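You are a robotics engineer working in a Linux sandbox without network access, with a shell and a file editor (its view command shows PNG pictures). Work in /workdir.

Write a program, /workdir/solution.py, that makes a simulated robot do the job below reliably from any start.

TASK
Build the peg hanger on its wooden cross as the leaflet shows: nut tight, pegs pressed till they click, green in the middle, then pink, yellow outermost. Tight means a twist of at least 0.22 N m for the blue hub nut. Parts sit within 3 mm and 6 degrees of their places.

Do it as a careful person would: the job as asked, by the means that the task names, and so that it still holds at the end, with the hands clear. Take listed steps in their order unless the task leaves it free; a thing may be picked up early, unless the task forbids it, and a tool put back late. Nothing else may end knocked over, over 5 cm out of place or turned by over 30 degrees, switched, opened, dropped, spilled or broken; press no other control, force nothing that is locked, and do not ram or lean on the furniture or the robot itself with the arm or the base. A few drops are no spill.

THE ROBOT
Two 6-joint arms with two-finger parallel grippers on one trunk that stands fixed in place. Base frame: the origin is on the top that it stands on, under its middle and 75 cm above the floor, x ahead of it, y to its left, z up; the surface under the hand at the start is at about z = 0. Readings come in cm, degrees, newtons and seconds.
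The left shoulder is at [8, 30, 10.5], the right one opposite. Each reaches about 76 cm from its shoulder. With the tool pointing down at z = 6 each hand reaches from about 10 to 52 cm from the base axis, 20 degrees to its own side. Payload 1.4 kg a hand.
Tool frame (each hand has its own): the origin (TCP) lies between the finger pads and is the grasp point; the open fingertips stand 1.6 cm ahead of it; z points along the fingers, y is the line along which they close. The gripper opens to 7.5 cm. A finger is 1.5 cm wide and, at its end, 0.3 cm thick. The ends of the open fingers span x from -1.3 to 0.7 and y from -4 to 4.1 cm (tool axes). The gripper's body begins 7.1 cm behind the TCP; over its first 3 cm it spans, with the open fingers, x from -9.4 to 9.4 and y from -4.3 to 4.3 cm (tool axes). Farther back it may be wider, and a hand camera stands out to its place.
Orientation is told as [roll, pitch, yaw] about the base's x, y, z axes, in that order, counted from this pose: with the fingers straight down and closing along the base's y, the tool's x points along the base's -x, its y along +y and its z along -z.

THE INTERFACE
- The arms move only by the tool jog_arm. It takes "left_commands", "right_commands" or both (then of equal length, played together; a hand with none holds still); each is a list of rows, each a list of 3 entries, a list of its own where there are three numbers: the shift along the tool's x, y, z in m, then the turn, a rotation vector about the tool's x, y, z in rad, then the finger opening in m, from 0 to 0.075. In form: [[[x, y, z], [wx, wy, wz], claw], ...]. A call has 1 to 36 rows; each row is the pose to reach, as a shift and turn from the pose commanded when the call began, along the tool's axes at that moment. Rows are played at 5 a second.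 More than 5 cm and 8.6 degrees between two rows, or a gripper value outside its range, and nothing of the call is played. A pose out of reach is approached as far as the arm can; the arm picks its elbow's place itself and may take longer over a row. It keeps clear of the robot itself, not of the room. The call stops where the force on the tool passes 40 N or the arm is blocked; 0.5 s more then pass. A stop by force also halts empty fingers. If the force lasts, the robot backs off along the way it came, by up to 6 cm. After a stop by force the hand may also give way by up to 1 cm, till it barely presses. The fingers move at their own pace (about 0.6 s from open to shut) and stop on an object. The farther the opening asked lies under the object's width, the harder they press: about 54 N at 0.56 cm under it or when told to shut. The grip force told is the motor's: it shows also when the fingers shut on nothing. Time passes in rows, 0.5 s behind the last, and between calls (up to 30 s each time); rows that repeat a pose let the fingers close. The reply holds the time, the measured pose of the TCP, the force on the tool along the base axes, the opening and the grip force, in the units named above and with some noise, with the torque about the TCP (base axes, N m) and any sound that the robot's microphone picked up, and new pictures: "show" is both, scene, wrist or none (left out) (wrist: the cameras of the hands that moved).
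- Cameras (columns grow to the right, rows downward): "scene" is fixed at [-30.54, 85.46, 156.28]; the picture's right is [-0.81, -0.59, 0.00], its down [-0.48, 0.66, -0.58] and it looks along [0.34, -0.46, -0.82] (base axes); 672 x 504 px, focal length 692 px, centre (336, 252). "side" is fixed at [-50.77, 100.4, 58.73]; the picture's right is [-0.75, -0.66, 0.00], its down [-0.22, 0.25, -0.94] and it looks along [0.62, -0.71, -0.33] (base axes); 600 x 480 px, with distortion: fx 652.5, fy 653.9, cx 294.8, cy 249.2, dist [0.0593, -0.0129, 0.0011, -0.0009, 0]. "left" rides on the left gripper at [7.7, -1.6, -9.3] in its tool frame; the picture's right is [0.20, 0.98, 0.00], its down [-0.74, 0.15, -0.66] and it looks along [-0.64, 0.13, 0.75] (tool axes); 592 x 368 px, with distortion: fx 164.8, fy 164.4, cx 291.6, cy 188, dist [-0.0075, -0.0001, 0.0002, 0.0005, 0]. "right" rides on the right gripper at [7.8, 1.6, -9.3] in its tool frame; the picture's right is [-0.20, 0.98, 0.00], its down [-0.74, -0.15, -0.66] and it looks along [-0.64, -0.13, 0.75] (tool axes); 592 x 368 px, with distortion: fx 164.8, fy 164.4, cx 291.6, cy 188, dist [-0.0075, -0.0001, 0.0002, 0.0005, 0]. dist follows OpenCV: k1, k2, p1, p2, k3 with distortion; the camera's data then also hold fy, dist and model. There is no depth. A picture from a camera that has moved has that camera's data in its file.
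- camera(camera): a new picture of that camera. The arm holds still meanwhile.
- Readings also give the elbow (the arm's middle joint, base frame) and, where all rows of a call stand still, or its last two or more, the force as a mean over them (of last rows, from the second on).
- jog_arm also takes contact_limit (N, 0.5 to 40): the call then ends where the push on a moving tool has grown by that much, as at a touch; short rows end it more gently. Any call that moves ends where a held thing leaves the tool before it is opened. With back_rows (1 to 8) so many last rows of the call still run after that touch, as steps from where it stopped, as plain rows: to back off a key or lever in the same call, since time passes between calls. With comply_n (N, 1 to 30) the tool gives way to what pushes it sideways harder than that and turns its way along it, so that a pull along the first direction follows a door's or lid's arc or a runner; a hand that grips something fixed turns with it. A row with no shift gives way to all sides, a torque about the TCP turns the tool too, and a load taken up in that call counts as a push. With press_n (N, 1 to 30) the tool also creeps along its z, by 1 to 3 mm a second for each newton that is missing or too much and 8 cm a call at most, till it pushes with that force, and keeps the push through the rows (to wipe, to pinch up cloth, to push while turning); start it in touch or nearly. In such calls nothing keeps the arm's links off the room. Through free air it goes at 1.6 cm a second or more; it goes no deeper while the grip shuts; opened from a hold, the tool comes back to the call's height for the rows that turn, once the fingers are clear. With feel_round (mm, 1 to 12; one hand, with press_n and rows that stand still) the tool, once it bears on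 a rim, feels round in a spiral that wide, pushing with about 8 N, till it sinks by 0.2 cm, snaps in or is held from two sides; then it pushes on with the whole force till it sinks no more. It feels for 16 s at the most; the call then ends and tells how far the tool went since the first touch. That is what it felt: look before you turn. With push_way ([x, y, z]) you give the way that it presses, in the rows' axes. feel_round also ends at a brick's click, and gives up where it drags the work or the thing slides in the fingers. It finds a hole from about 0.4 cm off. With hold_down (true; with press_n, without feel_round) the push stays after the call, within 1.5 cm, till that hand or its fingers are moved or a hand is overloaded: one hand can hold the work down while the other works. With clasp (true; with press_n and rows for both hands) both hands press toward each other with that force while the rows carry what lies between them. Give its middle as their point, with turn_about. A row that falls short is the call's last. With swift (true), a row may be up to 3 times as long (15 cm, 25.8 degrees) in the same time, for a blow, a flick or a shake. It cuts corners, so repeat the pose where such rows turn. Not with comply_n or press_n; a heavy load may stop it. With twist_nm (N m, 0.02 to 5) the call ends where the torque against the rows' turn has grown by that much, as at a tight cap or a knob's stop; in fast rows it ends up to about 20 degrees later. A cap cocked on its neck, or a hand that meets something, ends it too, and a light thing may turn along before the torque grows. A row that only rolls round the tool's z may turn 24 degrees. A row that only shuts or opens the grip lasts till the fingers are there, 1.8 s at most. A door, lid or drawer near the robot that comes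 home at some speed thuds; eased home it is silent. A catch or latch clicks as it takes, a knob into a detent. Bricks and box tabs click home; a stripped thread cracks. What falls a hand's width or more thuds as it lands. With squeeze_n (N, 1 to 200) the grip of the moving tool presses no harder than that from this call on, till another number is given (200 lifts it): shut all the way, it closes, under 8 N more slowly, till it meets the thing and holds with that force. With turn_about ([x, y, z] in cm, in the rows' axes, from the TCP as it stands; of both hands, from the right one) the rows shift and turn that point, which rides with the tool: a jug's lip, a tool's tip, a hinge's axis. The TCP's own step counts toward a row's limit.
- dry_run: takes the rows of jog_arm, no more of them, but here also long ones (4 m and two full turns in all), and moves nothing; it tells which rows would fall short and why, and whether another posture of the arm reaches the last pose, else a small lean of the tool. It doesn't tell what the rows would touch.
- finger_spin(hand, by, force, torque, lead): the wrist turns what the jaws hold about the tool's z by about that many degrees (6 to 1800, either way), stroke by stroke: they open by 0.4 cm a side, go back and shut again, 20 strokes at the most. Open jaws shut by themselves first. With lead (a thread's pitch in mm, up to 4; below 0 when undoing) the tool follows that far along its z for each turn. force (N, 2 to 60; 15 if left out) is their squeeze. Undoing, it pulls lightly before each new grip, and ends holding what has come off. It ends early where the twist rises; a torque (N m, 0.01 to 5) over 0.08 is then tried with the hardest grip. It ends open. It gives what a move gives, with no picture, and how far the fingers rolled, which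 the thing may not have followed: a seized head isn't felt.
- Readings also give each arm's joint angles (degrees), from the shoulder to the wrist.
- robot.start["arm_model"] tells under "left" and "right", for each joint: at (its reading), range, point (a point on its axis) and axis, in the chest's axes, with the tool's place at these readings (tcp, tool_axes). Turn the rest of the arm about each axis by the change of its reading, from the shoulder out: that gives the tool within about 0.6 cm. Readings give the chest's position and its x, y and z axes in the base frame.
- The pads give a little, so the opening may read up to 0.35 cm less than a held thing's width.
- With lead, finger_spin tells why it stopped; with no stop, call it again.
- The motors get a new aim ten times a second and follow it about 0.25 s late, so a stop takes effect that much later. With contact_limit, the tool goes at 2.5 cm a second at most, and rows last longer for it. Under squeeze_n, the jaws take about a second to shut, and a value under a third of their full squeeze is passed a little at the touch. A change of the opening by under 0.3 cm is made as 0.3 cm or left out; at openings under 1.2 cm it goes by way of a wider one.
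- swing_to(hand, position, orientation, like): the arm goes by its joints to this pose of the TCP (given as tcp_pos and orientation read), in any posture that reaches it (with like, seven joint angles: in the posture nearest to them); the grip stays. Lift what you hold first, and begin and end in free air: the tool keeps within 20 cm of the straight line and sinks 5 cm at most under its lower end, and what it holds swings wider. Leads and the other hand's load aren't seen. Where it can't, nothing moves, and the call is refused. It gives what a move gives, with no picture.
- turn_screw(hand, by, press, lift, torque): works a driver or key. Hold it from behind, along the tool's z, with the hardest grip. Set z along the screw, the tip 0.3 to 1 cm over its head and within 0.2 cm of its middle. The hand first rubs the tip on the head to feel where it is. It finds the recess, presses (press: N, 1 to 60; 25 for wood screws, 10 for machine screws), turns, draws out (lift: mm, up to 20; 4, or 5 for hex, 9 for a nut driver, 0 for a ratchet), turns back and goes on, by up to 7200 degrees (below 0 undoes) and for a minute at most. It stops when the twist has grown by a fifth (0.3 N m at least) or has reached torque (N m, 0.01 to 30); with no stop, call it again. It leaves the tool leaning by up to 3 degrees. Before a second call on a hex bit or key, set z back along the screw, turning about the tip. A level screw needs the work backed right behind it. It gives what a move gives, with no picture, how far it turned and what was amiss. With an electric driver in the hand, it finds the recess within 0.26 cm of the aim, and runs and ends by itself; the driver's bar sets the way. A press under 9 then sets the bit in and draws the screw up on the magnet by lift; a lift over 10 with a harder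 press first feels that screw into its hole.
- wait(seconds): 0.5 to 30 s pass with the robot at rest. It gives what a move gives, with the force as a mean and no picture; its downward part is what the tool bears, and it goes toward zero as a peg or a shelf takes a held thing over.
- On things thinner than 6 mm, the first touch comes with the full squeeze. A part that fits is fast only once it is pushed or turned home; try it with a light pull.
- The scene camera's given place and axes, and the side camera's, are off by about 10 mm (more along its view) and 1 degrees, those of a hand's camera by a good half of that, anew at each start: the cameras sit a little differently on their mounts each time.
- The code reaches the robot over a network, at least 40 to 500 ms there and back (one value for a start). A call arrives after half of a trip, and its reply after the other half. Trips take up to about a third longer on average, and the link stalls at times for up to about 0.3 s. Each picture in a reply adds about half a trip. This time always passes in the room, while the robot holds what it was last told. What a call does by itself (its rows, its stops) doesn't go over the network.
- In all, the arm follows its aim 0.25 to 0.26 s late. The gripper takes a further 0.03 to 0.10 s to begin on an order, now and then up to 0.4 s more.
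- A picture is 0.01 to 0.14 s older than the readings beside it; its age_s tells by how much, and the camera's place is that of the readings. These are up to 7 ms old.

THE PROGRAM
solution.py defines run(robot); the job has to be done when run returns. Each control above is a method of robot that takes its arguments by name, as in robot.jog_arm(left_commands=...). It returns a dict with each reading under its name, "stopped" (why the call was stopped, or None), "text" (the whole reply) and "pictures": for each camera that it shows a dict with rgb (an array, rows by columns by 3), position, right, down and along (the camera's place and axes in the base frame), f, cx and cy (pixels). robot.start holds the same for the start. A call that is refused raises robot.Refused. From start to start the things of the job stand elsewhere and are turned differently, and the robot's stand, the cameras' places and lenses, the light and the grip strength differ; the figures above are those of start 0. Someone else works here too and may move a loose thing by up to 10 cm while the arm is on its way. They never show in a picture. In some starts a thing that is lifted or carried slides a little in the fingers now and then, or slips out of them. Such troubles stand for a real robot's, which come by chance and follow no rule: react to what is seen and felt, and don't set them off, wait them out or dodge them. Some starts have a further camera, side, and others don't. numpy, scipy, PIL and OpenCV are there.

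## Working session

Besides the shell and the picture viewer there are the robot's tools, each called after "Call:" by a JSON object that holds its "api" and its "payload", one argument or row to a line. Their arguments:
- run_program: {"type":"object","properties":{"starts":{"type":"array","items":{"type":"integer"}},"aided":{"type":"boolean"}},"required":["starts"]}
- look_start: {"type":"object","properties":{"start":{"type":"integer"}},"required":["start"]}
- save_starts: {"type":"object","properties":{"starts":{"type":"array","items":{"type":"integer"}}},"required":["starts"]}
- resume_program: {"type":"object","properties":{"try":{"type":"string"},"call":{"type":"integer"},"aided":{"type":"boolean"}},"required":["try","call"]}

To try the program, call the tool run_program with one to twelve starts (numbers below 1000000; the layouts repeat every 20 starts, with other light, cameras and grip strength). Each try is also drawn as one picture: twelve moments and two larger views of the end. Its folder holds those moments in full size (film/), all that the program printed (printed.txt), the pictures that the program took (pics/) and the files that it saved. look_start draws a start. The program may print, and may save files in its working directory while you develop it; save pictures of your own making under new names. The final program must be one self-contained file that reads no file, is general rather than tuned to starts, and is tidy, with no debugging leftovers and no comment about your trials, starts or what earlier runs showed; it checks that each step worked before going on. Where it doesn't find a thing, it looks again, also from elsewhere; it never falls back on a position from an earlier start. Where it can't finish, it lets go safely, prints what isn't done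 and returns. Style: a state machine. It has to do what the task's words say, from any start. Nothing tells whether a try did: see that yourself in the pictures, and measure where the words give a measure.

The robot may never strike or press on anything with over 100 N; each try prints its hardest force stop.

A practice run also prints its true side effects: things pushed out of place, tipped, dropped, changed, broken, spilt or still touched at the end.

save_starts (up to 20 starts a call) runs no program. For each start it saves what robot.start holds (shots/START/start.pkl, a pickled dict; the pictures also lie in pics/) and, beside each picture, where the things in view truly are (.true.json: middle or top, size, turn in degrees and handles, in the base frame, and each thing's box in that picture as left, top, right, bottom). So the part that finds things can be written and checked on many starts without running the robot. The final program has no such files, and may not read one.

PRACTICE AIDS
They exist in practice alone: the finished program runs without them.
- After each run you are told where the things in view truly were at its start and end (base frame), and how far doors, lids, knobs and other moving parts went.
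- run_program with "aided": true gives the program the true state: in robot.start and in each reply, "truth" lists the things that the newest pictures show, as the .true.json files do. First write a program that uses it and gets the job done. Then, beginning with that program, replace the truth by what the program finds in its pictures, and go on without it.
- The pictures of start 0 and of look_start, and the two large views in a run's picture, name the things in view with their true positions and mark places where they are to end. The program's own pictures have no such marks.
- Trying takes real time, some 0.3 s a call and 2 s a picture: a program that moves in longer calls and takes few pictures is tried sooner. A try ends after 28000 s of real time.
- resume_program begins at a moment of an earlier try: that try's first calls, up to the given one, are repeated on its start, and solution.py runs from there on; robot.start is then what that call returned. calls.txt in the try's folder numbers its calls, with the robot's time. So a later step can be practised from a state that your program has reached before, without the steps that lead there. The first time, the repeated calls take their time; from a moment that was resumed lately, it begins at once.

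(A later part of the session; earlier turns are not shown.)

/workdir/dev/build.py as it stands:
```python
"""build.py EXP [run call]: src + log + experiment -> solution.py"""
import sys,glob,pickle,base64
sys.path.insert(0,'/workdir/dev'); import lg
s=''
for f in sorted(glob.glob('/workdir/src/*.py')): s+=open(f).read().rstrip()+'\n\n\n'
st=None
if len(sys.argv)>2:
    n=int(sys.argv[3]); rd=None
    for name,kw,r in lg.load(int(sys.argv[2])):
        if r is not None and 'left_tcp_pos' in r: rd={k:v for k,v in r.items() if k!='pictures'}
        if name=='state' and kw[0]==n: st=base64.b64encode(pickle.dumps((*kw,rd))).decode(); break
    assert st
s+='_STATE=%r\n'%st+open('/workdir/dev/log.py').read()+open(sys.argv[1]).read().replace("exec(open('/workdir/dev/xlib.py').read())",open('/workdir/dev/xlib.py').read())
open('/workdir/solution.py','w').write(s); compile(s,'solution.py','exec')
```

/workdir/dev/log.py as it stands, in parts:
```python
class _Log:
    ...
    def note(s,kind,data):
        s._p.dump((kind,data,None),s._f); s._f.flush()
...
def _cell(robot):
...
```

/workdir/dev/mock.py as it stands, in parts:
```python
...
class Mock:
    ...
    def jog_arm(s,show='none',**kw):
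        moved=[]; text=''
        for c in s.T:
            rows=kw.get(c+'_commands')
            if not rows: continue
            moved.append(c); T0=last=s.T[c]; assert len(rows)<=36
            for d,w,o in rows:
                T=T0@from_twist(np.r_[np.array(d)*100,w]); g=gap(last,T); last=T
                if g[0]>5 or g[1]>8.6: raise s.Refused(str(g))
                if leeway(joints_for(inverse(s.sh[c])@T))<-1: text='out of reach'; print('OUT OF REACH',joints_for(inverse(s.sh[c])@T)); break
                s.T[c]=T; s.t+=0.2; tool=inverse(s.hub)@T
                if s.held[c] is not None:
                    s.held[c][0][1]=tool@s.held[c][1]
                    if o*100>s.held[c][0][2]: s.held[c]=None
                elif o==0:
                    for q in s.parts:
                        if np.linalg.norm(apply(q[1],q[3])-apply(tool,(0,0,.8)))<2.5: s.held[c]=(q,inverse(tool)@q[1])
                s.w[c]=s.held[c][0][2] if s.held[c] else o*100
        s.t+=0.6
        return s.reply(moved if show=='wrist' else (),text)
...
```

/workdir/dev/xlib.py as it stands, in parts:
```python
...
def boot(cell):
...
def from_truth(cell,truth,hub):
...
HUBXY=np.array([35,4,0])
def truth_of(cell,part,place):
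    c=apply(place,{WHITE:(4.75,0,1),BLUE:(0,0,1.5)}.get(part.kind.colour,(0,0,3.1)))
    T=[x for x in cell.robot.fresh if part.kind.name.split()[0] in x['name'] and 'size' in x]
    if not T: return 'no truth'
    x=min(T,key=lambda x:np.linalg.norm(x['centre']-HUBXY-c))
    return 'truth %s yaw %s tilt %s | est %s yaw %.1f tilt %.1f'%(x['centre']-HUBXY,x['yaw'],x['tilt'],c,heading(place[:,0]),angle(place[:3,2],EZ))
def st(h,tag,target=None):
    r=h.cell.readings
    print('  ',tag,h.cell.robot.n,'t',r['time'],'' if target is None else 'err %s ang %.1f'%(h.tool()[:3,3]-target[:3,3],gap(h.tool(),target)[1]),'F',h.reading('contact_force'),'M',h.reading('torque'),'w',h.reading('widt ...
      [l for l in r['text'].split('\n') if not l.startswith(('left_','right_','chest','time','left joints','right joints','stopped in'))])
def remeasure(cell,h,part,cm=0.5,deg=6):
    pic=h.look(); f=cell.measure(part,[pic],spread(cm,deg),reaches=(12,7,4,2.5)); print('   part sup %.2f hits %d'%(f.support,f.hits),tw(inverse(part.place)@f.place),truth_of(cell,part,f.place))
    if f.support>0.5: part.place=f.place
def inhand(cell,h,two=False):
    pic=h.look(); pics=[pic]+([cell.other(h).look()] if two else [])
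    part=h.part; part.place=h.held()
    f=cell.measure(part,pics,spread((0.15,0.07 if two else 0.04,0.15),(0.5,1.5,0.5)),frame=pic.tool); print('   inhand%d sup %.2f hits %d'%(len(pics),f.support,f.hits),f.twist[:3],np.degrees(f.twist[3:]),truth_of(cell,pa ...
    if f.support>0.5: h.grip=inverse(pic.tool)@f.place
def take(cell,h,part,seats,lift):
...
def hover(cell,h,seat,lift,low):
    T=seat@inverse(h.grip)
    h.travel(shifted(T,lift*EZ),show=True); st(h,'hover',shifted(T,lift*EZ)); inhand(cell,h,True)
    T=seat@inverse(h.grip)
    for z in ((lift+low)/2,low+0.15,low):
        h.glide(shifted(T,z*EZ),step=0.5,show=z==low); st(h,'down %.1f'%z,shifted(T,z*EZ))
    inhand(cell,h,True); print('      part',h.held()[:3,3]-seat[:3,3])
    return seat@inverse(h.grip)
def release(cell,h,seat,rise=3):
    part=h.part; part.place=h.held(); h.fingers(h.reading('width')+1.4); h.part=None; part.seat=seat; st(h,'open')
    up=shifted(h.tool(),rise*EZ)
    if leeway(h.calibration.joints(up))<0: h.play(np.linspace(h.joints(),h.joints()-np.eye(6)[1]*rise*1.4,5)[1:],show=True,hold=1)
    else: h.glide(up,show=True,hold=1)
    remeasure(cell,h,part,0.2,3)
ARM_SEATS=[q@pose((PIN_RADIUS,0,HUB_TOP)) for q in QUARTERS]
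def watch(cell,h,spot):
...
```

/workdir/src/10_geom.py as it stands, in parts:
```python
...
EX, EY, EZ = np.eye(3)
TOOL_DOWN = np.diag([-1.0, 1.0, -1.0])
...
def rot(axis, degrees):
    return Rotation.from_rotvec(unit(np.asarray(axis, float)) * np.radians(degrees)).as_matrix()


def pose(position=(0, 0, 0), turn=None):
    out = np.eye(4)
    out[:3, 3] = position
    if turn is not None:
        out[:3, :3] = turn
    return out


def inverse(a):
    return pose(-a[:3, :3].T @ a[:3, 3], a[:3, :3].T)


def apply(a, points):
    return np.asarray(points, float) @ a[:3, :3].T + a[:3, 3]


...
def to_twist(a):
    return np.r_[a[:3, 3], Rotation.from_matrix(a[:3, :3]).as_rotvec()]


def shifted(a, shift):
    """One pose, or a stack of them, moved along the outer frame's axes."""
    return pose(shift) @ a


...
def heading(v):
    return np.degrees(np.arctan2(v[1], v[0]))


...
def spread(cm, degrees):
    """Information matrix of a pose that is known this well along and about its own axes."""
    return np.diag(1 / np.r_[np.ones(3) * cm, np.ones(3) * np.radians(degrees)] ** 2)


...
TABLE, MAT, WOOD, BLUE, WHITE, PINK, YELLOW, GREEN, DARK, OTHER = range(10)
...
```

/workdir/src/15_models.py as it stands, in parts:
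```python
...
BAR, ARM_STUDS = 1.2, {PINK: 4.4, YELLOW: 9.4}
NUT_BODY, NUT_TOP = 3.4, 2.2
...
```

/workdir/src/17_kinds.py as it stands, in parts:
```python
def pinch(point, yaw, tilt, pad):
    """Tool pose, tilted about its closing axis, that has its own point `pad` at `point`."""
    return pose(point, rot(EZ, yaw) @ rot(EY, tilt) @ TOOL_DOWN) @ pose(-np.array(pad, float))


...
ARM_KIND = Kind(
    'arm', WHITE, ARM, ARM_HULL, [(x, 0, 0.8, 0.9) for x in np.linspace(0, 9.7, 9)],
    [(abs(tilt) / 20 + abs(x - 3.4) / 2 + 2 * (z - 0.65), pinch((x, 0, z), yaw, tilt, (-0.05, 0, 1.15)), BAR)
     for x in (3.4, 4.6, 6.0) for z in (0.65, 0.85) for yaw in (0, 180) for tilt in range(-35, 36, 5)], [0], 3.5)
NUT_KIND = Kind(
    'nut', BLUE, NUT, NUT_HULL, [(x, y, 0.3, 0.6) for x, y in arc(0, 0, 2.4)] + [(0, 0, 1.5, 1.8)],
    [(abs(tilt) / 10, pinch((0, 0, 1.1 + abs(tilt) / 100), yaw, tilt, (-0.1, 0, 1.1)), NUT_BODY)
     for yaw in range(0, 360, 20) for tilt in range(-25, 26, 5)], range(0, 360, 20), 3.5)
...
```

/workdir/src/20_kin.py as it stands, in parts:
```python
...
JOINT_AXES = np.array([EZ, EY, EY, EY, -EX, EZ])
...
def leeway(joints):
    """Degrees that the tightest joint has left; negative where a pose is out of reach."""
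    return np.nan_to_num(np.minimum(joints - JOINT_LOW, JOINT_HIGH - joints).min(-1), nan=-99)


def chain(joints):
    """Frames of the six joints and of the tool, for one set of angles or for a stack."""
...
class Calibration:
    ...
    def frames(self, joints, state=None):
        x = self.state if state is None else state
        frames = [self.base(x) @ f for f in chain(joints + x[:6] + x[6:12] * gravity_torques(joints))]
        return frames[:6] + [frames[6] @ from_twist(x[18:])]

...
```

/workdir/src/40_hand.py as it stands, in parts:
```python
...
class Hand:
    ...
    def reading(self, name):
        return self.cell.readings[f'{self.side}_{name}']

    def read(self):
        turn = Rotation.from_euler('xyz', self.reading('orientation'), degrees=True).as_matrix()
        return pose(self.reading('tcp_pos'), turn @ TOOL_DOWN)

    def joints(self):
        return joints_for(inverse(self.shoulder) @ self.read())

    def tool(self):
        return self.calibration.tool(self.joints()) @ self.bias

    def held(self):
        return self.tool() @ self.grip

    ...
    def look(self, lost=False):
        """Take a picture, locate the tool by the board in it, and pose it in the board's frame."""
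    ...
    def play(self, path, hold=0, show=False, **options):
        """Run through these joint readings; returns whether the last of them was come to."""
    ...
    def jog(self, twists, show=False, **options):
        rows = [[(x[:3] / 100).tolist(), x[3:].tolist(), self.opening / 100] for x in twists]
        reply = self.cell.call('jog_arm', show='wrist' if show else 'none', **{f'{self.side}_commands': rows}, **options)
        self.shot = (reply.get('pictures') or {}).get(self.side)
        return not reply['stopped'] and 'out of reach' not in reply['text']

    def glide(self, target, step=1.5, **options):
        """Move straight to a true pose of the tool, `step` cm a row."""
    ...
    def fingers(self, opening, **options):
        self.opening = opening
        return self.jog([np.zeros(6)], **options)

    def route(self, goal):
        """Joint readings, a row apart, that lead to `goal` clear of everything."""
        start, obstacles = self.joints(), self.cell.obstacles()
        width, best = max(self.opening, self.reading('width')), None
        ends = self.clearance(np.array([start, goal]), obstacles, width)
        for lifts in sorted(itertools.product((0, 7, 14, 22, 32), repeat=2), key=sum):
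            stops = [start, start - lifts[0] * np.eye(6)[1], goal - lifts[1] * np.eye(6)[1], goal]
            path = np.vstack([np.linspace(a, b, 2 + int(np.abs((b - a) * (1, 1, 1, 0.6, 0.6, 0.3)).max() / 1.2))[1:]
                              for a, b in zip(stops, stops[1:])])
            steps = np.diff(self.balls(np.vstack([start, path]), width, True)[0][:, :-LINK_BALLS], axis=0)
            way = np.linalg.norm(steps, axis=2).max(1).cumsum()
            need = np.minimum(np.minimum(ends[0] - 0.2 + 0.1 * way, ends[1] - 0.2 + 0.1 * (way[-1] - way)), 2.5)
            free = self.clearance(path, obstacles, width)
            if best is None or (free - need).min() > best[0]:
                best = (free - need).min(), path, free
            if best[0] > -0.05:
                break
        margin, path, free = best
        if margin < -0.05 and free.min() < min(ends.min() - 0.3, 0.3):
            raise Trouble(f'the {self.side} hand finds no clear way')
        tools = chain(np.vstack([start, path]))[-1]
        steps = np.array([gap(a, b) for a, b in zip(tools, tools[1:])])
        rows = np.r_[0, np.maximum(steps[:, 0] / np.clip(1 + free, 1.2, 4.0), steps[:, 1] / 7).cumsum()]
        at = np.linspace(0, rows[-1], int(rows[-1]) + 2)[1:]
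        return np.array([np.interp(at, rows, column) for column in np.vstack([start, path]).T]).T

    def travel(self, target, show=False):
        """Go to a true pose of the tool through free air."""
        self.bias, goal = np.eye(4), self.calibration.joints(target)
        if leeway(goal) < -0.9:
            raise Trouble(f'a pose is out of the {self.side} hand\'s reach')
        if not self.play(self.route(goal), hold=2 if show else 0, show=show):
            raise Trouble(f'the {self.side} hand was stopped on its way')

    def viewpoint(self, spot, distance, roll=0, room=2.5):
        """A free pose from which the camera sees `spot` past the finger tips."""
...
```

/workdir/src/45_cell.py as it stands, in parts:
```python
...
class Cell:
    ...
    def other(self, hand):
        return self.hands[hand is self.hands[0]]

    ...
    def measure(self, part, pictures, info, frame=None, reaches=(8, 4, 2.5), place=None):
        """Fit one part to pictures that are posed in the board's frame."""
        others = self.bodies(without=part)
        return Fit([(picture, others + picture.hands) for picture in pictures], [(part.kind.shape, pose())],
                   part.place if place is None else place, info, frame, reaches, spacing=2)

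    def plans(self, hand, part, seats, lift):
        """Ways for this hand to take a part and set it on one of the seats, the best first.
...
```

```bash
cd /workdir && export OMP_NUM_THREADS=1 && python - <<'E'
s=open('dev/xlib.py').read()
s=s.replace("x['centre']-HUBXY-c","x['centre']-HUBXY-c")
open('dev/xlib.py','w').write(s)
E
cat > dev/e5.py <<'E'
exec(open('/workdir/dev/xlib.py').read())
def off(h,seat): return h.held()[:3,3]-seat[:3,3]
STIFF=np.array([80,80,80,10,10,10.])
def leaning(h,point,force):
    F=h.calibration.frames(h.joints())
    return np.degrees(np.array([(F[k][:3,:3]@JOINT_AXES[k])@np.cross(point-F[k][:3,3],force)/100 for k in range(6)])/STIFF)
def push_steps(h,seat,forces,until=None):
    q0=h.joints(); T0=h.tool(); lean=leaning(h,h.held()[:3,3],-EZ); aim=chain(q0)[-1]; f0=0
    for f in list(forces)+[0]:
        if until and f and until(): continue
        n=int(abs(f-f0)/4)+1
        P=chain(np.array([q0+lean*s for s in list(np.linspace(f0,f,n+1)[1:])+[f,f]]))[-1]
        h.jog([to_twist(inverse(aim)@p) for p in P]); aim=P[-1]; f0=f
        F=h.calibration.frames(h.joints()); r=h.cell.readings
        tau=np.array([(F[k][:3,:3]@JOINT_AXES[k])@(np.array(h.reading('torque'))+np.cross(F[6][:3,3]-F[k][:3,3],h.reading('contact_force'))/100) for k in range(6)])
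        h.cell.robot.note('push',(f,q0+lean*f,h.joints(),tau))
        st(h,'push %d'%f,T0); print('      part',off(h,seat),'dq',q0+lean*f-h.joints(),'tau',tau)
        if 'snap' in r['text']: h.snapped=True
def nut_truth(cell): return [(x['name'][-3:],x['centre'],x['yaw']) for x in cell.robot.fresh if 'hub' in x['name']]
def spin(cell,L,nut):
    G=pinch((0,0,1.25),0,-15,(0,0,1.1)); c=nut.place[:3,3].copy()
    ys=-np.arange(0,720,4.); T=np.array([pose(c,rot(EZ,y))@G for y in ys]); ok=leeway(L.calibration.joints(T))>3
    ok&=np.r_[True,np.abs(np.diff(L.calibration.joints(T)[:,5]))<20]
    lab,n=ndimage.label(ok); best=np.argmax(np.bincount(lab)[1:])+1; ys=ys[lab==best]; print('stroke',ys[0],ys[-1])
    ys=ys[::2]; z=c[2]; total=0
    L.opening=4.6; L.travel(shifted(pose(c,rot(EZ,ys[0]))@G,1*EZ))
    fine=False
    for i in range(12):
        A=pose((*c[:2],z),rot(EZ,ys[0]))@G
        L.glide(A,show=True); st(L,'at',A); remeasure(cell,L,nut,(0.1,0.1,0.2),0.3); print(nut_truth(cell))
        L.fingers(0,squeeze_n=200 if fine else 12); st(L,'shut',A)
        if not fine:
            T=np.array([pose((*c[:2],z-0.25*(ys[0]-y)/360),rot(EZ,y))@G for y in ys[1:]])
            done=L.play(L.calibration.joints(T@inverse(L.bias)),twist_nm=0.12,show=True); st(L,'turn',T[-1]); print(nut_truth(cell))
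            turned=(heading(A[:3,1])-heading(L.tool()[:3,1]))%360; total+=turned; z-=0.25*turned/360; print('turned',turned,total,'z',z)
            fine=abs(L.reading('torque')[2])>0.12
        if fine:
            L.fingers(0,squeeze_n=200); nut.place[2,3]=z
            for k in range(40):
                ax=L.tool()[:3,:3].T@-EZ; p=apply(inverse(L.tool()),(*c[:2],z+1.25))
                X=pose(p)@pose(turn=rot(ax,3))@pose(-p)
                if L.joints()[5]>112: break
                L.jog([to_twist(X)]*3,show=k%2==1); st(L,'fine yaw %.1f'%heading(L.tool()[:3,1]))
                if k%2: print(nut_truth(cell))
                if abs(L.reading('torque')[2])>0.65 or 'heard' in cell.readings['text']:
                    L.jog([to_twist(inverse(X))]*2); st(L,'back'); L.fingers(4.6,show=True); st(L,'open'); print(nut_truth(cell)); return
        L.fingers(4.6); nut.place[2,3]=z
        y=heading(L.tool()[:3,1])-heading(G[:3,1]); y=ys[0]-(ys[0]-y)%360 if (ys[0]-y)%360<300 else ys[0]
        L.play(L.calibration.joints(np.array([pose((*c[:2],z+0.3),rot(EZ,v))@G for v in np.linspace(y,ys[0],int((ys[0]-y)/20)+2)[1:]])),swift=True,hold=1)
def run(robot):
    cell=_cell(robot); L,R=cell.hands
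    HUBXY[:2]=[x['centre'][:2] for x in robot.start['truth'] if x['name']=='blue hanger hub'][0]
    from_truth(cell,robot.start['truth'],HUBXY)
    boot(cell)
    SP=np.array([0,0,10.]); watch(cell,R,SP)
    free=list(ARM_SEATS); full=tuple(HUBXY[:2])==(35,4)
    for k in range(4 if full else 0):
        arms=[p for p in cell.parts if p.kind is ARM_KIND and p.seat is None]
        opts=[(pl[0][0],i) for i,p in enumerate(arms) for pl in [cell.plans(L,p,free[:1],2.5)] if pl]
        part=arms[min(opts)[1]]
        seat=take(cell,L,part,free[:1],2.5); free=free[1:]
        T=hover(cell,L,seat,2.5,1.25)
        L.glide(shifted(T,-0.2*EZ),step=0.3); st(L,'put',T); print('      part',off(L,seat))
        push_steps(L,seat,[5,10] if k else [5,10,15,20])
        inhand(cell,L,True)
        release(cell,L,seat)
    nut=[p for p in cell.parts if p.kind is NUT_KIND][0]
    seat=take(cell,L,nut,[pose((0,0,9.5))],2.8)
    T=hover(cell,L,seat,2.8,1.5)
    L.glide(shifted(T,0.6*EZ),step=0.2,show=True); st(L,'put',T); inhand(cell,L,True); print('      part',off(L,seat))
    nut.place=L.held(); L.fingers(5.0); L.part=None; nut.place=pose((0,0,nut.place[2,3])); L.glide(shifted(L.tool(),1*EZ))
    spin(cell,L,nut)
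    L.glide(shifted(L.tool(),2*EZ))
    if not full: return
    L.opening=5.5; L.fingers(5.5)
    pics=[]
    for roll,spot in ((0,(0,0,10)),(80,(0,0,10)),(-80,(0,0,10))):
        L.travel(L.viewpoint(np.array(spot,float),8,roll),show=True); pics.append(L.look())
    pics.append(R.look())
    for p in cell.parts:
        if p.kind is ARM_KIND:
            f=cell.measure(p,pics,spread((0.15,0.15,0.02),(0.3,0.2,4)),place=p.seat,reaches=(14,8,4,2.5)); p.place=f.place; print('arm %.2f'%f.support,truth_of(cell,p,p.place))
    f=cell.measure(nut,pics,spread((0.15,0.15,0.3),0.3),place=pose((0,0,9.5))); nut.place=f.place; print('nut %.2f'%f.support,truth_of(cell,nut,nut.place))
    arms=[p for p in cell.parts if p.kind is ARM_KIND]
    jobs=[(GREEN,pose(apply(nut.place,(0,0,NUT_TOP)),rot(EZ,90)))]+[(c,a.place@pose((ARM_STUDS[c],0,BAR))) for c in (PINK,YELLOW) for a in arms]
    for n,(c,seat) in enumerate(jobs):
        opts=[(pl[0][0]+(h is L)*0.7,i,j) for j,h in enumerate(cell.hands) for i,p in enumerate(cell.parts) if p.kind.colour==c and p.seat is None for pl in [cell.plans(h,p,[seat],1.8)] if pl]
        if not opts: print('NO PLAN',c,seat[:3,3]); continue
        _,i,j=min(opts); h,part=cell.hands[j],cell.parts[i]; o=cell.other(h)
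        if h is L: R.opening=0; R.travel(pose((-8,-48,16),rot(EZ,0)@rot(EY,-10)@TOOL_DOWN))
        else: watch(cell,L,SP)
        seat=take(cell,h,part,[seat],1.8)
        if h is L: L.travel(shifted(seat@inverse(L.grip),1.8*EZ)); watch(cell,R,SP)
        T=hover(cell,h,seat,1.8,1.1)
        h.glide(shifted(T,-0.2*EZ),step=0.3); st(h,'put',T); inhand(cell,h,True); print('      part',off(h,seat))
        h.snapped=False
        push_steps(h,seat,[5,10,14,18,22,26,30],lambda:h.snapped)
        inhand(cell,h,True)
        release(cell,h,seat,rise=4.5)
        up=shifted(h.tool(),1.5*EZ)
        if leeway(h.calibration.joints(up))>0: h.glide(up)
E
python - <<'E'
s=open('/workdir/src/40_hand.py').read()
s=s.replace("if margin < -0.05 and free.min() < min(ends.min() - 0.3, 0.3):","if margin < -0.05 and free.min() < min(ends.min() - 0.6, 0.3):")
open('/workdir/src/40_hand.py','w').write(s)
s=open('/workdir/dev/mock.py').read()
s=s.replace("if g[0]>5 or g[1]>8.6:","if g[0]>5*(1+2*kw.get('swift',0)) or g[1]>8.6*(1+2*kw.get('swift',0)):")
open('/workdir/dev/mock.py','w').write(s)
E
python dev/build.py dev/e5.py && timeout 550 python dev/mock.py 7 | grep -v "  look" | cut -c1-150 | tail -30
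```

```text
turned 144.01159258698112 1152.0938985266746 z 9.299614213594806
   at 64 t 108.6 err [-0. -0.  0.] ang 0.0 F [0.1, 0.2, -0.3] M [0.01, 0.0, 0.01] w 4.6 0  ['']
   part sup 0.96 hits 26 [ 0.01 -0.02 -0.01] [ 0. -0. -0.] truth [-14.2  20.6   2.1] yaw -157.0 tilt 13 | est [ 0.01  0.   10.79] yaw -0.0 tilt 0.0
[('nut', [20.8, 19.6, 2.1], -157.0), ('hub', [35.0, -1.0, 5.9], -90.0)]
   shut 65 t 109.4 err [ 0.   -0.01  0.  ] ang 0.1 F [0.1, 0.2, -0.3] M [0.01, 0.0, 0.01] w 3.4 54  ['']
   turn 66 t 113.6 err [-0. -0.  0.] ang 0.0 F [0.1, 0.2, -0.3] M [0.01, 0.0, 0.01] w 3.4 54  ['']
[('nut', [20.8, 19.6, 2.1], -157.0), ('hub', [35.0, -1.0, 5.9], -90.0)]
turned 143.99838469099362 1296.0922832176682 z 9.199615335337171
   at 69 t 117.6 err [0. 0. 0.] ang 0.0 F [0.1, 0.2, -0.3] M [0.01, 0.0, 0.01] w 4.6 0  ['']
   part sup 1.00 hits 23 [ 0.01 -0.   -0.02] [0. 0. 0.] truth [-14.2  20.6   2.1] yaw -157.0 tilt 13 | est [ 0.02  0.   10.68] yaw -0.0 tilt 0.0
[('nut', [20.8, 19.6, 2.1], -157.0), ('hub', [35.0, -1.0, 5.9], -90.0)]
   shut 70 t 118.4 err [ 0.  0. -0.] ang 0.0 F [0.1, 0.2, -0.3] M [0.01, 0.0, 0.01] w 3.4 54  ['']
   turn 71 t 122.6 err [-0.   -0.01 -0.  ] ang 0.1 F [0.1, 0.2, -0.3] M [0.01, 0.0, 0.01] w 3.4 54  ['']
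[('nut', [20.8, 19.6, 2.1], -157.0), ('hub', [35.0, -1.0, 5.9], -90.0)]
turned 143.9651812804997 1440.057464498168 z 9.09963951500349
   at 74 t 126.6 err [ 0.  0. -0.] ang 0.1 F [0.1, 0.2, -0.3] M [0.01, 0.0, 0.01] w 4.6 0  ['']
   part sup 1.00 hits 23 [-0.01  0.01 -0.  ] [ 0. -0.  0.] truth [-14.2  20.6   2.1] yaw -157.0 tilt 13 | est [ 0.01  0.01 10.6 ] yaw -0.0 tilt 0.1
[('nut', [20.8, 19.6, 2.1], -157.0), ('hub', [35.0, -1.0, 5.9], -90.0)]
   shut 75 t 127.4 err [-0.  0.  0.] ang 0.1 F [0.1, 0.2, -0.3] M [0.01, 0.0, 0.01] w 3.4 54  ['']
   turn 76 t 131.6 err [ 0. -0.  0.] ang 0.1 F [0.1, 0.2, -0.3] M [0.01, 0.0, 0.01] w 3.4 54  ['']
[('nut', [20.8, 19.6, 2.1], -157.0), ('hub', [35.0, -1.0, 5.9], -90.0)]
turned 144.01919992597166 1584.0766644241396 z 8.999626181721565
   at 79 t 135.6 err [-0.  0.  0.] ang 0.1 F [0.1, 0.2, -0.3] M [0.01, 0.0, 0.01] w 4.6 0  ['']
   part sup 1.00 hits 17 [-0.   -0.01 -0.02] [0. 0. 0.] truth [-14.2  20.6   2.1] yaw -157.0 tilt 13 | est [ 0.01  0.   10.48] yaw -0.0 tilt 0.0
[('nut', [20.8, 19.6, 2.1], -157.0), ('hub', [35.0, -1.0, 5.9], -90.0)]
   shut 80 t 136.4 err [-0. -0. -0.] ang 0.1 F [0.1, 0.2, -0.3] M [0.01, 0.0, 0.01] w 3.4 54  ['']
   turn 81 t 140.6 err [ 0. -0. -0.] ang 0.1 F [0.1, 0.2, -0.3] M [0.01, 0.0, 0.01] w 3.4 54  ['']
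[('nut', [20.8, 19.6, 2.1], -157.0), ('hub', [35.0, -1.0, 5.9], -90.0)]
turned 143.95891669080942 1728.035581114949 z 8.899654711797393
robot s 144.79999999999998 real 81.43886351585388
```

Call:
{"api": "run_program", "payload": {
  "starts": [0,7,9],
  "aided": true
}}

```text
start 0: the program crashed; ended at 664 s after 359 calls; force stops 0; side effects: hanger peg yellow is still touched; picture: runs/008_start0/film.png
truly, at the start (base frame, cm): white hanger arm middle [23.5, 37.0, 1.8], turned 17.0 degrees; white hanger arm middle [44.4, 22.4, 2.4], turned 170.0 degrees; white hanger arm middle [38.2, 31.0, 2.7], turned 0.0 degrees; white hanger arm middle [28.2, 24.8, 1.8], turned 97.0 degrees; blue hub nut middle [39.2, 45.8, 1.5], turned -36.0 degrees; green hanger peg middle [41.5, -21.0, 4.5], turned -90.0 degrees; pink hanger peg middle [27.5, -15.0, 4.5], turned -90.0 degrees; pink hanger peg middle [27.5, -27.0, 4.5], turned -90.0 degrees; pink hanger peg middle [34.5, -21.0, 4.5], turned -90.0 degrees; pink hanger peg middle [41.5, -27.0, 4.5], turned -90.0 degrees; yellow hanger peg middle [27.5, -21.0, 4.5], turned -90.0 degrees; yellow hanger peg middle [34.5, -15.0, 4.5], turned -90.0 degrees; yellow hanger peg middle [34.5, -27.0, 4.5], turned -90.0 degrees; yellow hanger peg middle [41.5, -15.0, 4.5], turned -90.0 degrees; blue hanger hub middle [35.0, 4.0, 5.9], turned -90.0 degrees; pale blue wash basin middle [58.0, -48.7, 5.0], turned -90.0 degrees
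truly, at the end (base frame, cm): white hanger arm middle [35.2, -3.2, 9.3], turned -88.0 degrees; white hanger arm middle [34.8, 11.1, 9.3], turned 93.0 degrees; white hanger arm middle [42.1, 4.2, 9.3], turned 4.0 degrees; white hanger arm middle [27.8, 3.6, 9.3], turned -176.0 degrees; blue hub nut middle [35.0, 3.9, 10.9], turned 131.0 degrees; green hanger peg middle [35.0, 3.9, 14.6], turned -89.0 degrees; pink hanger peg middle [35.2, -2.9, 12.5], turned -86.0 degrees; pink hanger peg middle [34.8, 10.7, 12.6], turned -85.0 degrees; pink hanger peg middle [41.8, 4.2, 12.5], turned -175.0 degrees; pink hanger peg middle [28.2, 3.6, 12.5], turned 5.0 degrees; yellow hanger peg middle [35.4, -7.9, 12.5], turned -86.0 degrees; yellow hanger peg middle [34.5, -15.0, 4.5], turned -90.0 degrees; yellow hanger peg middle [34.5, -27.0, 4.5], turned -90.0 degrees; yellow hanger peg middle [41.7, -15.1, 6.3], turned -90.0 degrees; blue hanger hub middle [35.0, 3.9, 5.9], turned -89.0 degrees; peg hanger board middle [35.0, 4.0, 4.1], turned -90.0 degrees
up 0.92 hits 449 sur 0.2 [ 0.   -0.01  0.  ] [-0. -0. -0.] 
   inhand2 sup 0.79 hits 42 [0.01 0.01 0.  ] [-0.1 -0.1  0. ] truth [  0.4 -11.8  12.5] yaw -86.0 tilt 1 | est [  0.36 -11.92  12.56] yaw -86.3 tilt 0.3
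   open 351 t 640.8  F [-0.4, -1.5, 0.3] M [0.02, 0.01, 0.0] w 2.62 0.2  []
   look 352 right sup 0.91 hits 253 sur 0.7 [-0.04 -0.   -0.02] [-0.   0.  -0.1] 
   part sup 0.88 hits 45 [ 0.01 -0.06  0.02] [-0.3  0.2  2.7] truth [  0.4 -11.9  12.5] yaw -86.0 tilt 0 | est [  0.32 -11.95  12.58] yaw -83.6 tilt 0.7
TAKE yellow peg left cost 5.7 grasp [-0.56  0.    3.77] [ 0.74  0.   -0.67] seat [-0.61 11.78  9.47]
   look 354 left sup 0.85 hits 184 sur 2.1 [-0.11 -0.13  0.1 ] [0.2 0.1 0.1] 
   part sup 0.93 hits 77 [ 0.41  0.12 -0.3 ] [0.3 2.9 1.6] truth [  6.5 -19.    4.5] yaw -90.0 tilt 0 | est [  6.61 -19.57   4.19] yaw -88.3 tilt 2.9
   over 355 t 656.7 err [-0.07  0.15 -0.2 ] ang 0.4 F [-4.3, 4.1, -1.9] M [-0.04, -0.01, 0.01] w 3.51 0.0  []
   near 356 t 658.3 err [ 0.01 -0.01 -0.33] ang 0.8 F [-2.7, 3.6, -0.7] M [-0.03, -0.01, 0.0] w 3.51 0.1  []
   at 357 t 659.5 err [ 0.04  0.03 -0.14] ang 0.6 F [2.3, -3.8, 0.8] M [-0.01, 0.02, -0.02] w 3.51 0.0  []
   look 357 left sup 0.79 hits 178 sur 1.9 [-0.15 -0.05 -0.04] [-0.   0.1  0. ] 
   part sup 0.83 hits 71 [-0.02 -0.05  0.04] [-0.8 -0.5 -1.3] truth [  6.5 -19.    4.5] yaw -90.0 tilt 0 | est [  6.6  -19.53   4.23] yaw -89.7 tilt 2.5
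   shut 358 t 662.1 err [-0.05  0.11 -0.39] ang 0.6 F [0.8, -0.9, 0.6] M [0.01, -0.01, 0.0] w 1.27 7.1  []
   grip offset [-0.3   0.07 -0.31] [ 1.2 -1.   0.5]
   lift1 359 t 663.5  F [2.5, -3.0, 0.9] M [0.03, 0.04, 0.02] w 1.27 6.8  []
Traceback (most recent call last):
  File "solution.py", line 1179, in run
    seat=take(cell,h,part,[seat],1.8)
  File "solution.py", line 1056, in take
    h.glide(shifted(T,part.kind.hover*EZ)); st(h,'lift2')
    ~~~~~~~^^^^^^^^^^^^^^^^^^^^^^^^^^^^^^^
  File "solution.py", line 809, in glide
    return self.play(self.calibration.joints(tools @ inverse(self.bias)), **options)
           ~~~~~~~~~^^^^^^^^^^^^^^^^^^^^^^^^^^^^^^^^^^^^^^^^^^^^^^^^^^^^^^^^^^^^^^^^
  File "solution.py", line 785, in play
    raise Trouble(f'a pose is out of the {self.side} hand\'s reach')
<run_path>.Trouble: a pose is out of the left hand's reach

start 7: the program ran to its end; ended at 248 s after 84 calls; force stops 0; side effects: none; picture: runs/008_start7/film.png
truly, at the start (base frame, cm): white hanger arm middle [25.0, 32.4, 1.8], turned -82.0 degrees; white hanger arm middle [39.3, 40.4, 1.0], turned 3.0 degrees; white hanger arm middle [35.2, 36.2, 1.0], turned 0.0 degrees; white hanger arm middle [34.4, 25.9, 2.6], turned -139.0 degrees; blue hub nut middle [20.8, 19.6, 2.1], turned -157.0 degrees; green hanger peg middle [41.5, -26.0, 4.5], turned -90.0 degrees; pink hanger peg middle [27.5, -20.0, 4.5], turned -90.0 degrees; pink hanger peg middle [27.5, -32.0, 4.5], turned -90.0 degrees; pink hanger peg middle [34.5, -26.0, 4.5], turned -90.0 degrees; pink hanger peg middle [41.5, -32.0, 4.5], turned -90.0 degrees; yellow hanger peg middle [27.5, -26.0, 4.5], turned -90.0 degrees; yellow hanger peg middle [34.5, -20.0, 4.5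], turned -90.0 degrees; yellow hanger peg middle [34.5, -32.0, 4.5], turned -90.0 degrees; yellow hanger peg middle [41.5, -20.0, 4.5], turned -90.0 degrees; blue hanger hub middle [35.0, -1.0, 5.9], turned -90.0 degrees; peg hanger board middle [35.0, -1.0, 4.1], turned -90.0 degrees
truly, at the end (base frame, cm): white hanger arm middle [25.1, 32.4, 1.8], turned -82.0 degrees; white hanger arm middle [39.3, 40.4, 1.0], turned 3.0 degrees; white hanger arm middle [35.2, 36.2, 1.0], turned 0.0 degrees; white hanger arm middle [34.3, 25.9, 2.6], turned -138.0 degrees; blue hub nut middle [27.4, -5.4, 2.1], turned -5.0 degrees; green hanger peg middle [41.5, -26.0, 4.5], turned -90.0 degrees; pink hanger peg middle [27.5, -20.0, 4.5], turned -90.0 degrees; pink hanger peg middle [27.5, -32.0, 4.5], turned -90.0 degrees; pink hanger peg middle [34.5, -26.0, 4.5], turned -90.0 degrees; pink hanger peg middle [41.5, -32.0, 4.5], turned -90.0 degrees; yellow hanger peg middle [27.5, -26.0, 4.5], turned -90.0 degrees; yellow hanger peg middle [34.5, -20.0, 4.5], turned -90.0 degrees; yellow hanger peg middle [34.5, -32.0, 4.5], turned -90.0 degrees; yellow hanger peg middle [41.5, -20.0, 4.5], turned -90.0 degrees; blue hanger hub middle [35.0, -1.0, 5.9], turned -93.0 degrees; peg hanger board middle [35.0, -1.0, 4.1], turned -90.0 degrees
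.01] w 1.3 14.6  []
   turn 66 t 193.2 err [-0.    0.11  0.04] ang 1.1 F [0.6, -0.5, 0.6] M [-0.01, -0.05, 0.09] w 1.3 14.5  []
[('nut', [27.3, -5.5, 2.1], -5.0), ('hub', [35.0, -1.0, 5.9], -93.0)]
turned 142.9891812086818 1164.6867261208147 z 9.497420091996627
   at 69 t 198.6 err [ 0.1   0.   -0.11] ang 0.3 F [3.2, -4.9, 1.1] M [0.07, 0.01, -0.01] w 4.59 0.2  []
   look 69 left sup 0.91 hits 476 sur 1.5 [-0.08  0.06  0.04] [-0.   0.  -0.2] 
   part sup 0.10 hits 3 [ 0.03 -0.02  0.09] [ 0. -0. -0.] truth [-7.7 -4.5  2.1] yaw -4.0 tilt 146 | est [ 0.03 -0.02 11.09] yaw -0.0 tilt 0.0
[('nut', [27.3, -5.5, 2.1], -4.0), ('hub', [35.0, -1.0, 5.9], -93.0)]
   shut 70 t 202.4 err [-0.01 -0.06 -0.15] ang 0.2 F [-1.1, 0.3, -0.5] M [0.01, -0.01, 0.01] w 1.33 7.6  []
   turn 71 t 209.3 err [0.04 0.14 0.02] ang 1.1 F [-4.6, 3.1, -3.2] M [0.03, -0.07, 0.09] w 1.33 8.1  []
[('nut', [27.4, -5.5, 2.1], -4.0), ('hub', [35.0, -1.0, 5.9], -93.0)]
turned 142.98903669107654 1307.6757628118912 z 9.398122149850046
   at 74 t 214.6 err [ 0.09 -0.11  0.16] ang 0.2 F [1.6, -1.2, 1.2] M [-0.04, -0.02, 0.0] w 4.62 0.0  []
   look 74 left sup 0.91 hits 489 sur 0.6 [ 0.02 -0.01 -0.03] [ 0.  -0.   0.1] 
   part sup 0.54 hits 7 [-0.1  -0.08 -0.74] [ 0. -0.  0.] truth [-7.6 -4.5  2.1] yaw -4.0 tilt 146 | est [-0.1  -0.08 10.16] yaw 0.0 tilt 0.0
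[('nut', [27.4, -5.5, 2.1], -4.0), ('hub', [35.0, -1.0, 5.9], -93.0)]
   shut 75 t 218.5 err [ 0.11  0.04 -0.07] ang 0.7 F [0.2, -0.2, 1.1] M [0.0, 0.03, 0.01] w 1.3 14.2  []
   turn 76 t 225.8 err [-0.03  0.04 -0.01] ang 1.2 F [-3.2, 3.1, -0.2] M [0.02, -0.06, 0.11] w 1.3 14.5  []
[('nut', [27.4, -5.5, 2.1], -4.0), ('hub', [35.0, -1.0, 5.9], -93.0)]
turned 142.93187707734046 1450.6076398892317 z 9.29886390187967
   at 79 t 231.2 err [ 0.02  0.01 -0.01] ang 0.3 F [-2.8, 4.4, -2.7] M [-0.06, 0.02, -0.02] w 4.59 0.0  []
   look 79 left sup 0.90 hits 480 sur 0.6 [ 0.03 -0.    0.01] [-0.  -0.1  0. ] 
   part sup 1.00 hits 10 [-0.09 -0.09 -0.72] [-0.  0. -0.] truth [-7.6 -4.4  2.1] yaw -4.0 tilt 146 | est [-0.19 -0.16 10.08] yaw 0.0 tilt 0.0
[('nut', [27.4, -5.4, 2.1], -4.0), ('hub', [35.0, -1.0, 5.9], -93.0)]
   shut 80 t 235.1 err [ 0.05 -0.01 -0.05] ang 0.2 F [0.5, -0.5, 0.8] M [0.02, 0.04, -0.02] w 1.3 14.6  []
   turn 81 t 242.4 err [-0.03  0.08  0.04] ang 1.3 F [-2.0, 1.9, 0.4] M [0.01, -0.06, 0.12] w 1.3 14.3  []
[('nut', [27.4, -5.4, 2.1], -4.0), ('hub', [35.0, -1.0, 5.9], -93.0)]
turned 143.0057271495926 1593.6133670388242 z 9.199554369136898

start 9: the program crashed; ended at 52 s after 26 calls; force stops 0; side effects: hanger nut is still touched; picture: runs/008_start9/film.png
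truly, at the start (base frame, cm): white hanger arm middle [27.2, 47.0, 2.4], turned 1.0 degrees; white hanger arm middle [33.2, 36.5, 2.7], turned 0.0 degrees; white hanger arm middle [30.6, 51.4, 1.0], turned -4.0 degrees; white hanger arm middle [17.1, 43.6, 1.8], turned -4.0 degrees; blue hub nut middle [17.1, 32.2, 2.3], turned 171.0 degrees; green hanger peg middle [36.5, -11.0, 4.5], turned -90.0 degrees; pink hanger peg middle [22.5, -5.0, 4.5], turned -90.0 degrees; pink hanger peg middle [22.5, -17.0, 4.5], turned -90.0 degrees; pink hanger peg middle [29.5, -11.0, 4.5], turned -90.0 degrees; pink hanger peg middle [36.5, -17.0, 4.5], turned -90.0 degrees; yellow hanger peg middle [22.5, -11.0, 4.5], turned -90.0 degrees; yellow hanger peg middle [29.5, -5.0, 4.5], turned -90.0 degrees; yellow hanger peg middle [29.5, -17.0, 4.5], turned -90.0 degrees; yellow hanger peg middle [36.5, -5.0, 4.5], turned -90.0 degrees; small orange t-shirt middle [52.9, -39.6, 3.6], its own corners (two of the hem, then the upper outer ends) [[61.5, -38.2, 0.6], [53.7, -40.0, 0.5], [48.1, -29.7, 0.5], [58.6, -47.0, 0.5]], the middle of its top edge [43.9, -36.8, 0.6], 21% lying open; blue hanger hub middle [30.0, 14.0, 5.9], turned -90.0 degrees
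truly, at the end (base frame, cm): white hanger arm middle [27.2, 47.0, 2.4], turned 1.0 degrees; white hanger arm middle [33.2, 36.5, 2.7], turned 0.0 degrees; white hanger arm middle [30.6, 51.4, 1.0], turned -4.0 degrees; white hanger arm middle [17.1, 43.6, 1.8], turned -5.0 degrees; blue hub nut middle [30.0, 14.0, 11.9], turned 29.0 degrees; green hanger peg middle [36.5, -11.0, 4.5], turned -90.0 degrees; pink hanger peg middle [22.5, -5.0, 4.5], turned -90.0 degrees; pink hanger peg middle [22.5, -17.0, 4.5], turned -90.0 degrees; pink hanger peg middle [29.5, -11.0, 4.5], turned -90.0 degrees; pink hanger peg middle [36.5, -17.0, 4.5], turned -90.0 degrees; yellow hanger peg middle [22.5, -11.0, 4.5], turned -90.0 degrees; yellow hanger peg middle [29.5, -5.0, 4.5], turned -90.0 degrees; yellow hanger peg middle [29.5, -17.0, 4.5], turned -90.0 degrees; yellow hanger peg middle [36.5, -5.0, 4.5], turned -90.0 degrees; blue hanger hub middle [30.0, 14.1, 5.9], turned -93.0 degrees; peg hanger board middle [30.0, 14.0, 4.1], turned -90.0 degrees
07, 0.0] w 3.23 56.9  []
   look 18 left sup 0.95 hits 396 sur 0.8 [-0.04  0.03  0.03] [ 0.  -0.1  0.1] 
   look 19 right sup 0.92 hits 542 sur 0.4 [ 0.02 -0.    0.01] [ 0. -0. -0.] 
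   inhand2 sup 0.75 hits 56 [-0.02  0.02  0.02] [-0.02 -0.28  0.  ] truth [ 0.  0. 12.] yaw 171.0 tilt 1 | est [ 0.   -0.05 12.03] yaw 0.0 tilt 0.2
      part [ 0.01 -0.06  1.03]
stroke -288.0 -504.0
   at 23 t 44.8 err [ 0.05 -0.02  0.32] ang 0.2 F [0.6, -0.2, 0.5] M [0.03, 0.04, -0.03] w 4.55 0.0  []
   look 23 left sup 0.89 hits 371 sur 1.7 [-0.16 -0.08  0.01] [ 0.2 -0.1 -0. ] 
   part sup 0.76 hits 28 [-0.03 -0.01 -0.08] [ 0.  0. -0.] truth [ 0.   0.1 12. ] yaw 172.0 tilt 0 | est [-0.03 -0.01 11.94] yaw -0.0 tilt 0.0
[('nut', [30.0, 14.1, 12.0], 172.0), ('hub', [30.0, 14.1, 5.9], -89.0)]
   shut 24 t 47.0 err [-0.02 -0.11  0.02] ang 0.5 F [-0.3, 0.6, 1.8] M [0.01, -0.01, 0.01] w 3.3 14.1  []
Traceback (most recent call last):
  File "solution.py", line 885, in call
    self.readings = getattr(self.robot, control)(**arguments)
                    ~~~~~~~~~~~~~~~~~~~~~~~~~~~~^^^^^^^^^^^^^
  File "solution.py", line 965, in call
    r=f(**kw); s.n+=1; s._t(r)
Refused: row 1 steps farther than a row can; nothing moved

The above exception was the direct cause of the following exception:

Traceback (most recent call last):
  File "solution.py", line 1159, in run
    spin(cell,L,nut)
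    ~~~~^^^^^^^^^^^^
  File "solution.py", line 1121, in spin
    done=L.play(L.calibration.joints(T@inverse(L.bias)),twist_nm=0.12,show=True); st(L,'turn',T[-1]); print(nut_truth(cell))
  File "solution.py", line 792, in play
    if not self.jog(twists, show and not targets, **options):
           ~~~~~~~~^^^^^^^^^^^^^^^^^^^^^^^^^^^^^^^^^^^^^^^^^
  File "solution.py", line 798, in jog
    reply = self.cell.call('jog_arm', show='wrist' if show else 'none', **{f'{self.side}_commands': rows}, **options)
  File "solution.py", line 887, in call
    raise Trouble(f'{control} was refused: {refusal}') from refusal
<run_path>.Trouble: jog_arm was refused: row 1 steps farther than a row can; nothing moved
```

```bash
ls -la --time-style=full-iso /workdir/runs
```

```text
total 44
drwxr-xr-x 11 agent agent 4096 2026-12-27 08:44:22.787211274 +0000 .
drwxr-xr-x  9 agent agent 4096 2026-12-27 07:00:54.131490097 +0000 ..
drwxr-xr-x  4 agent agent 4096 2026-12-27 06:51:32.055515340 +0000 002_start0
drwxr-xr-x  4 agent agent 4096 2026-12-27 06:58:49.703495685 +0000 003_start0
drwxr-xr-x  4 agent agent 4096 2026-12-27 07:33:27.259402385 +0000 004_start0
drwxr-xr-x  4 agent agent 4096 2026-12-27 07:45:06.819370968 +0000 005_start0
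drwxr-xr-x  4 agent agent 4096 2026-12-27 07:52:00.099352408 +0000 006_start0
drwxr-xr-x  4 agent agent 4096 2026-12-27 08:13:25.391294687 +0000 007_start0
drwxr-xr-x  4 agent agent 4096 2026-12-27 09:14:41.163129612 +0000 008_start0
drwxr-xr-x  4 agent agent 4096 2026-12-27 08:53:04.211187857 +0000 008_start7
drwxr-xr-x  4 agent agent 4096 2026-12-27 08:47:00.923204172 +0000 008_start9
```

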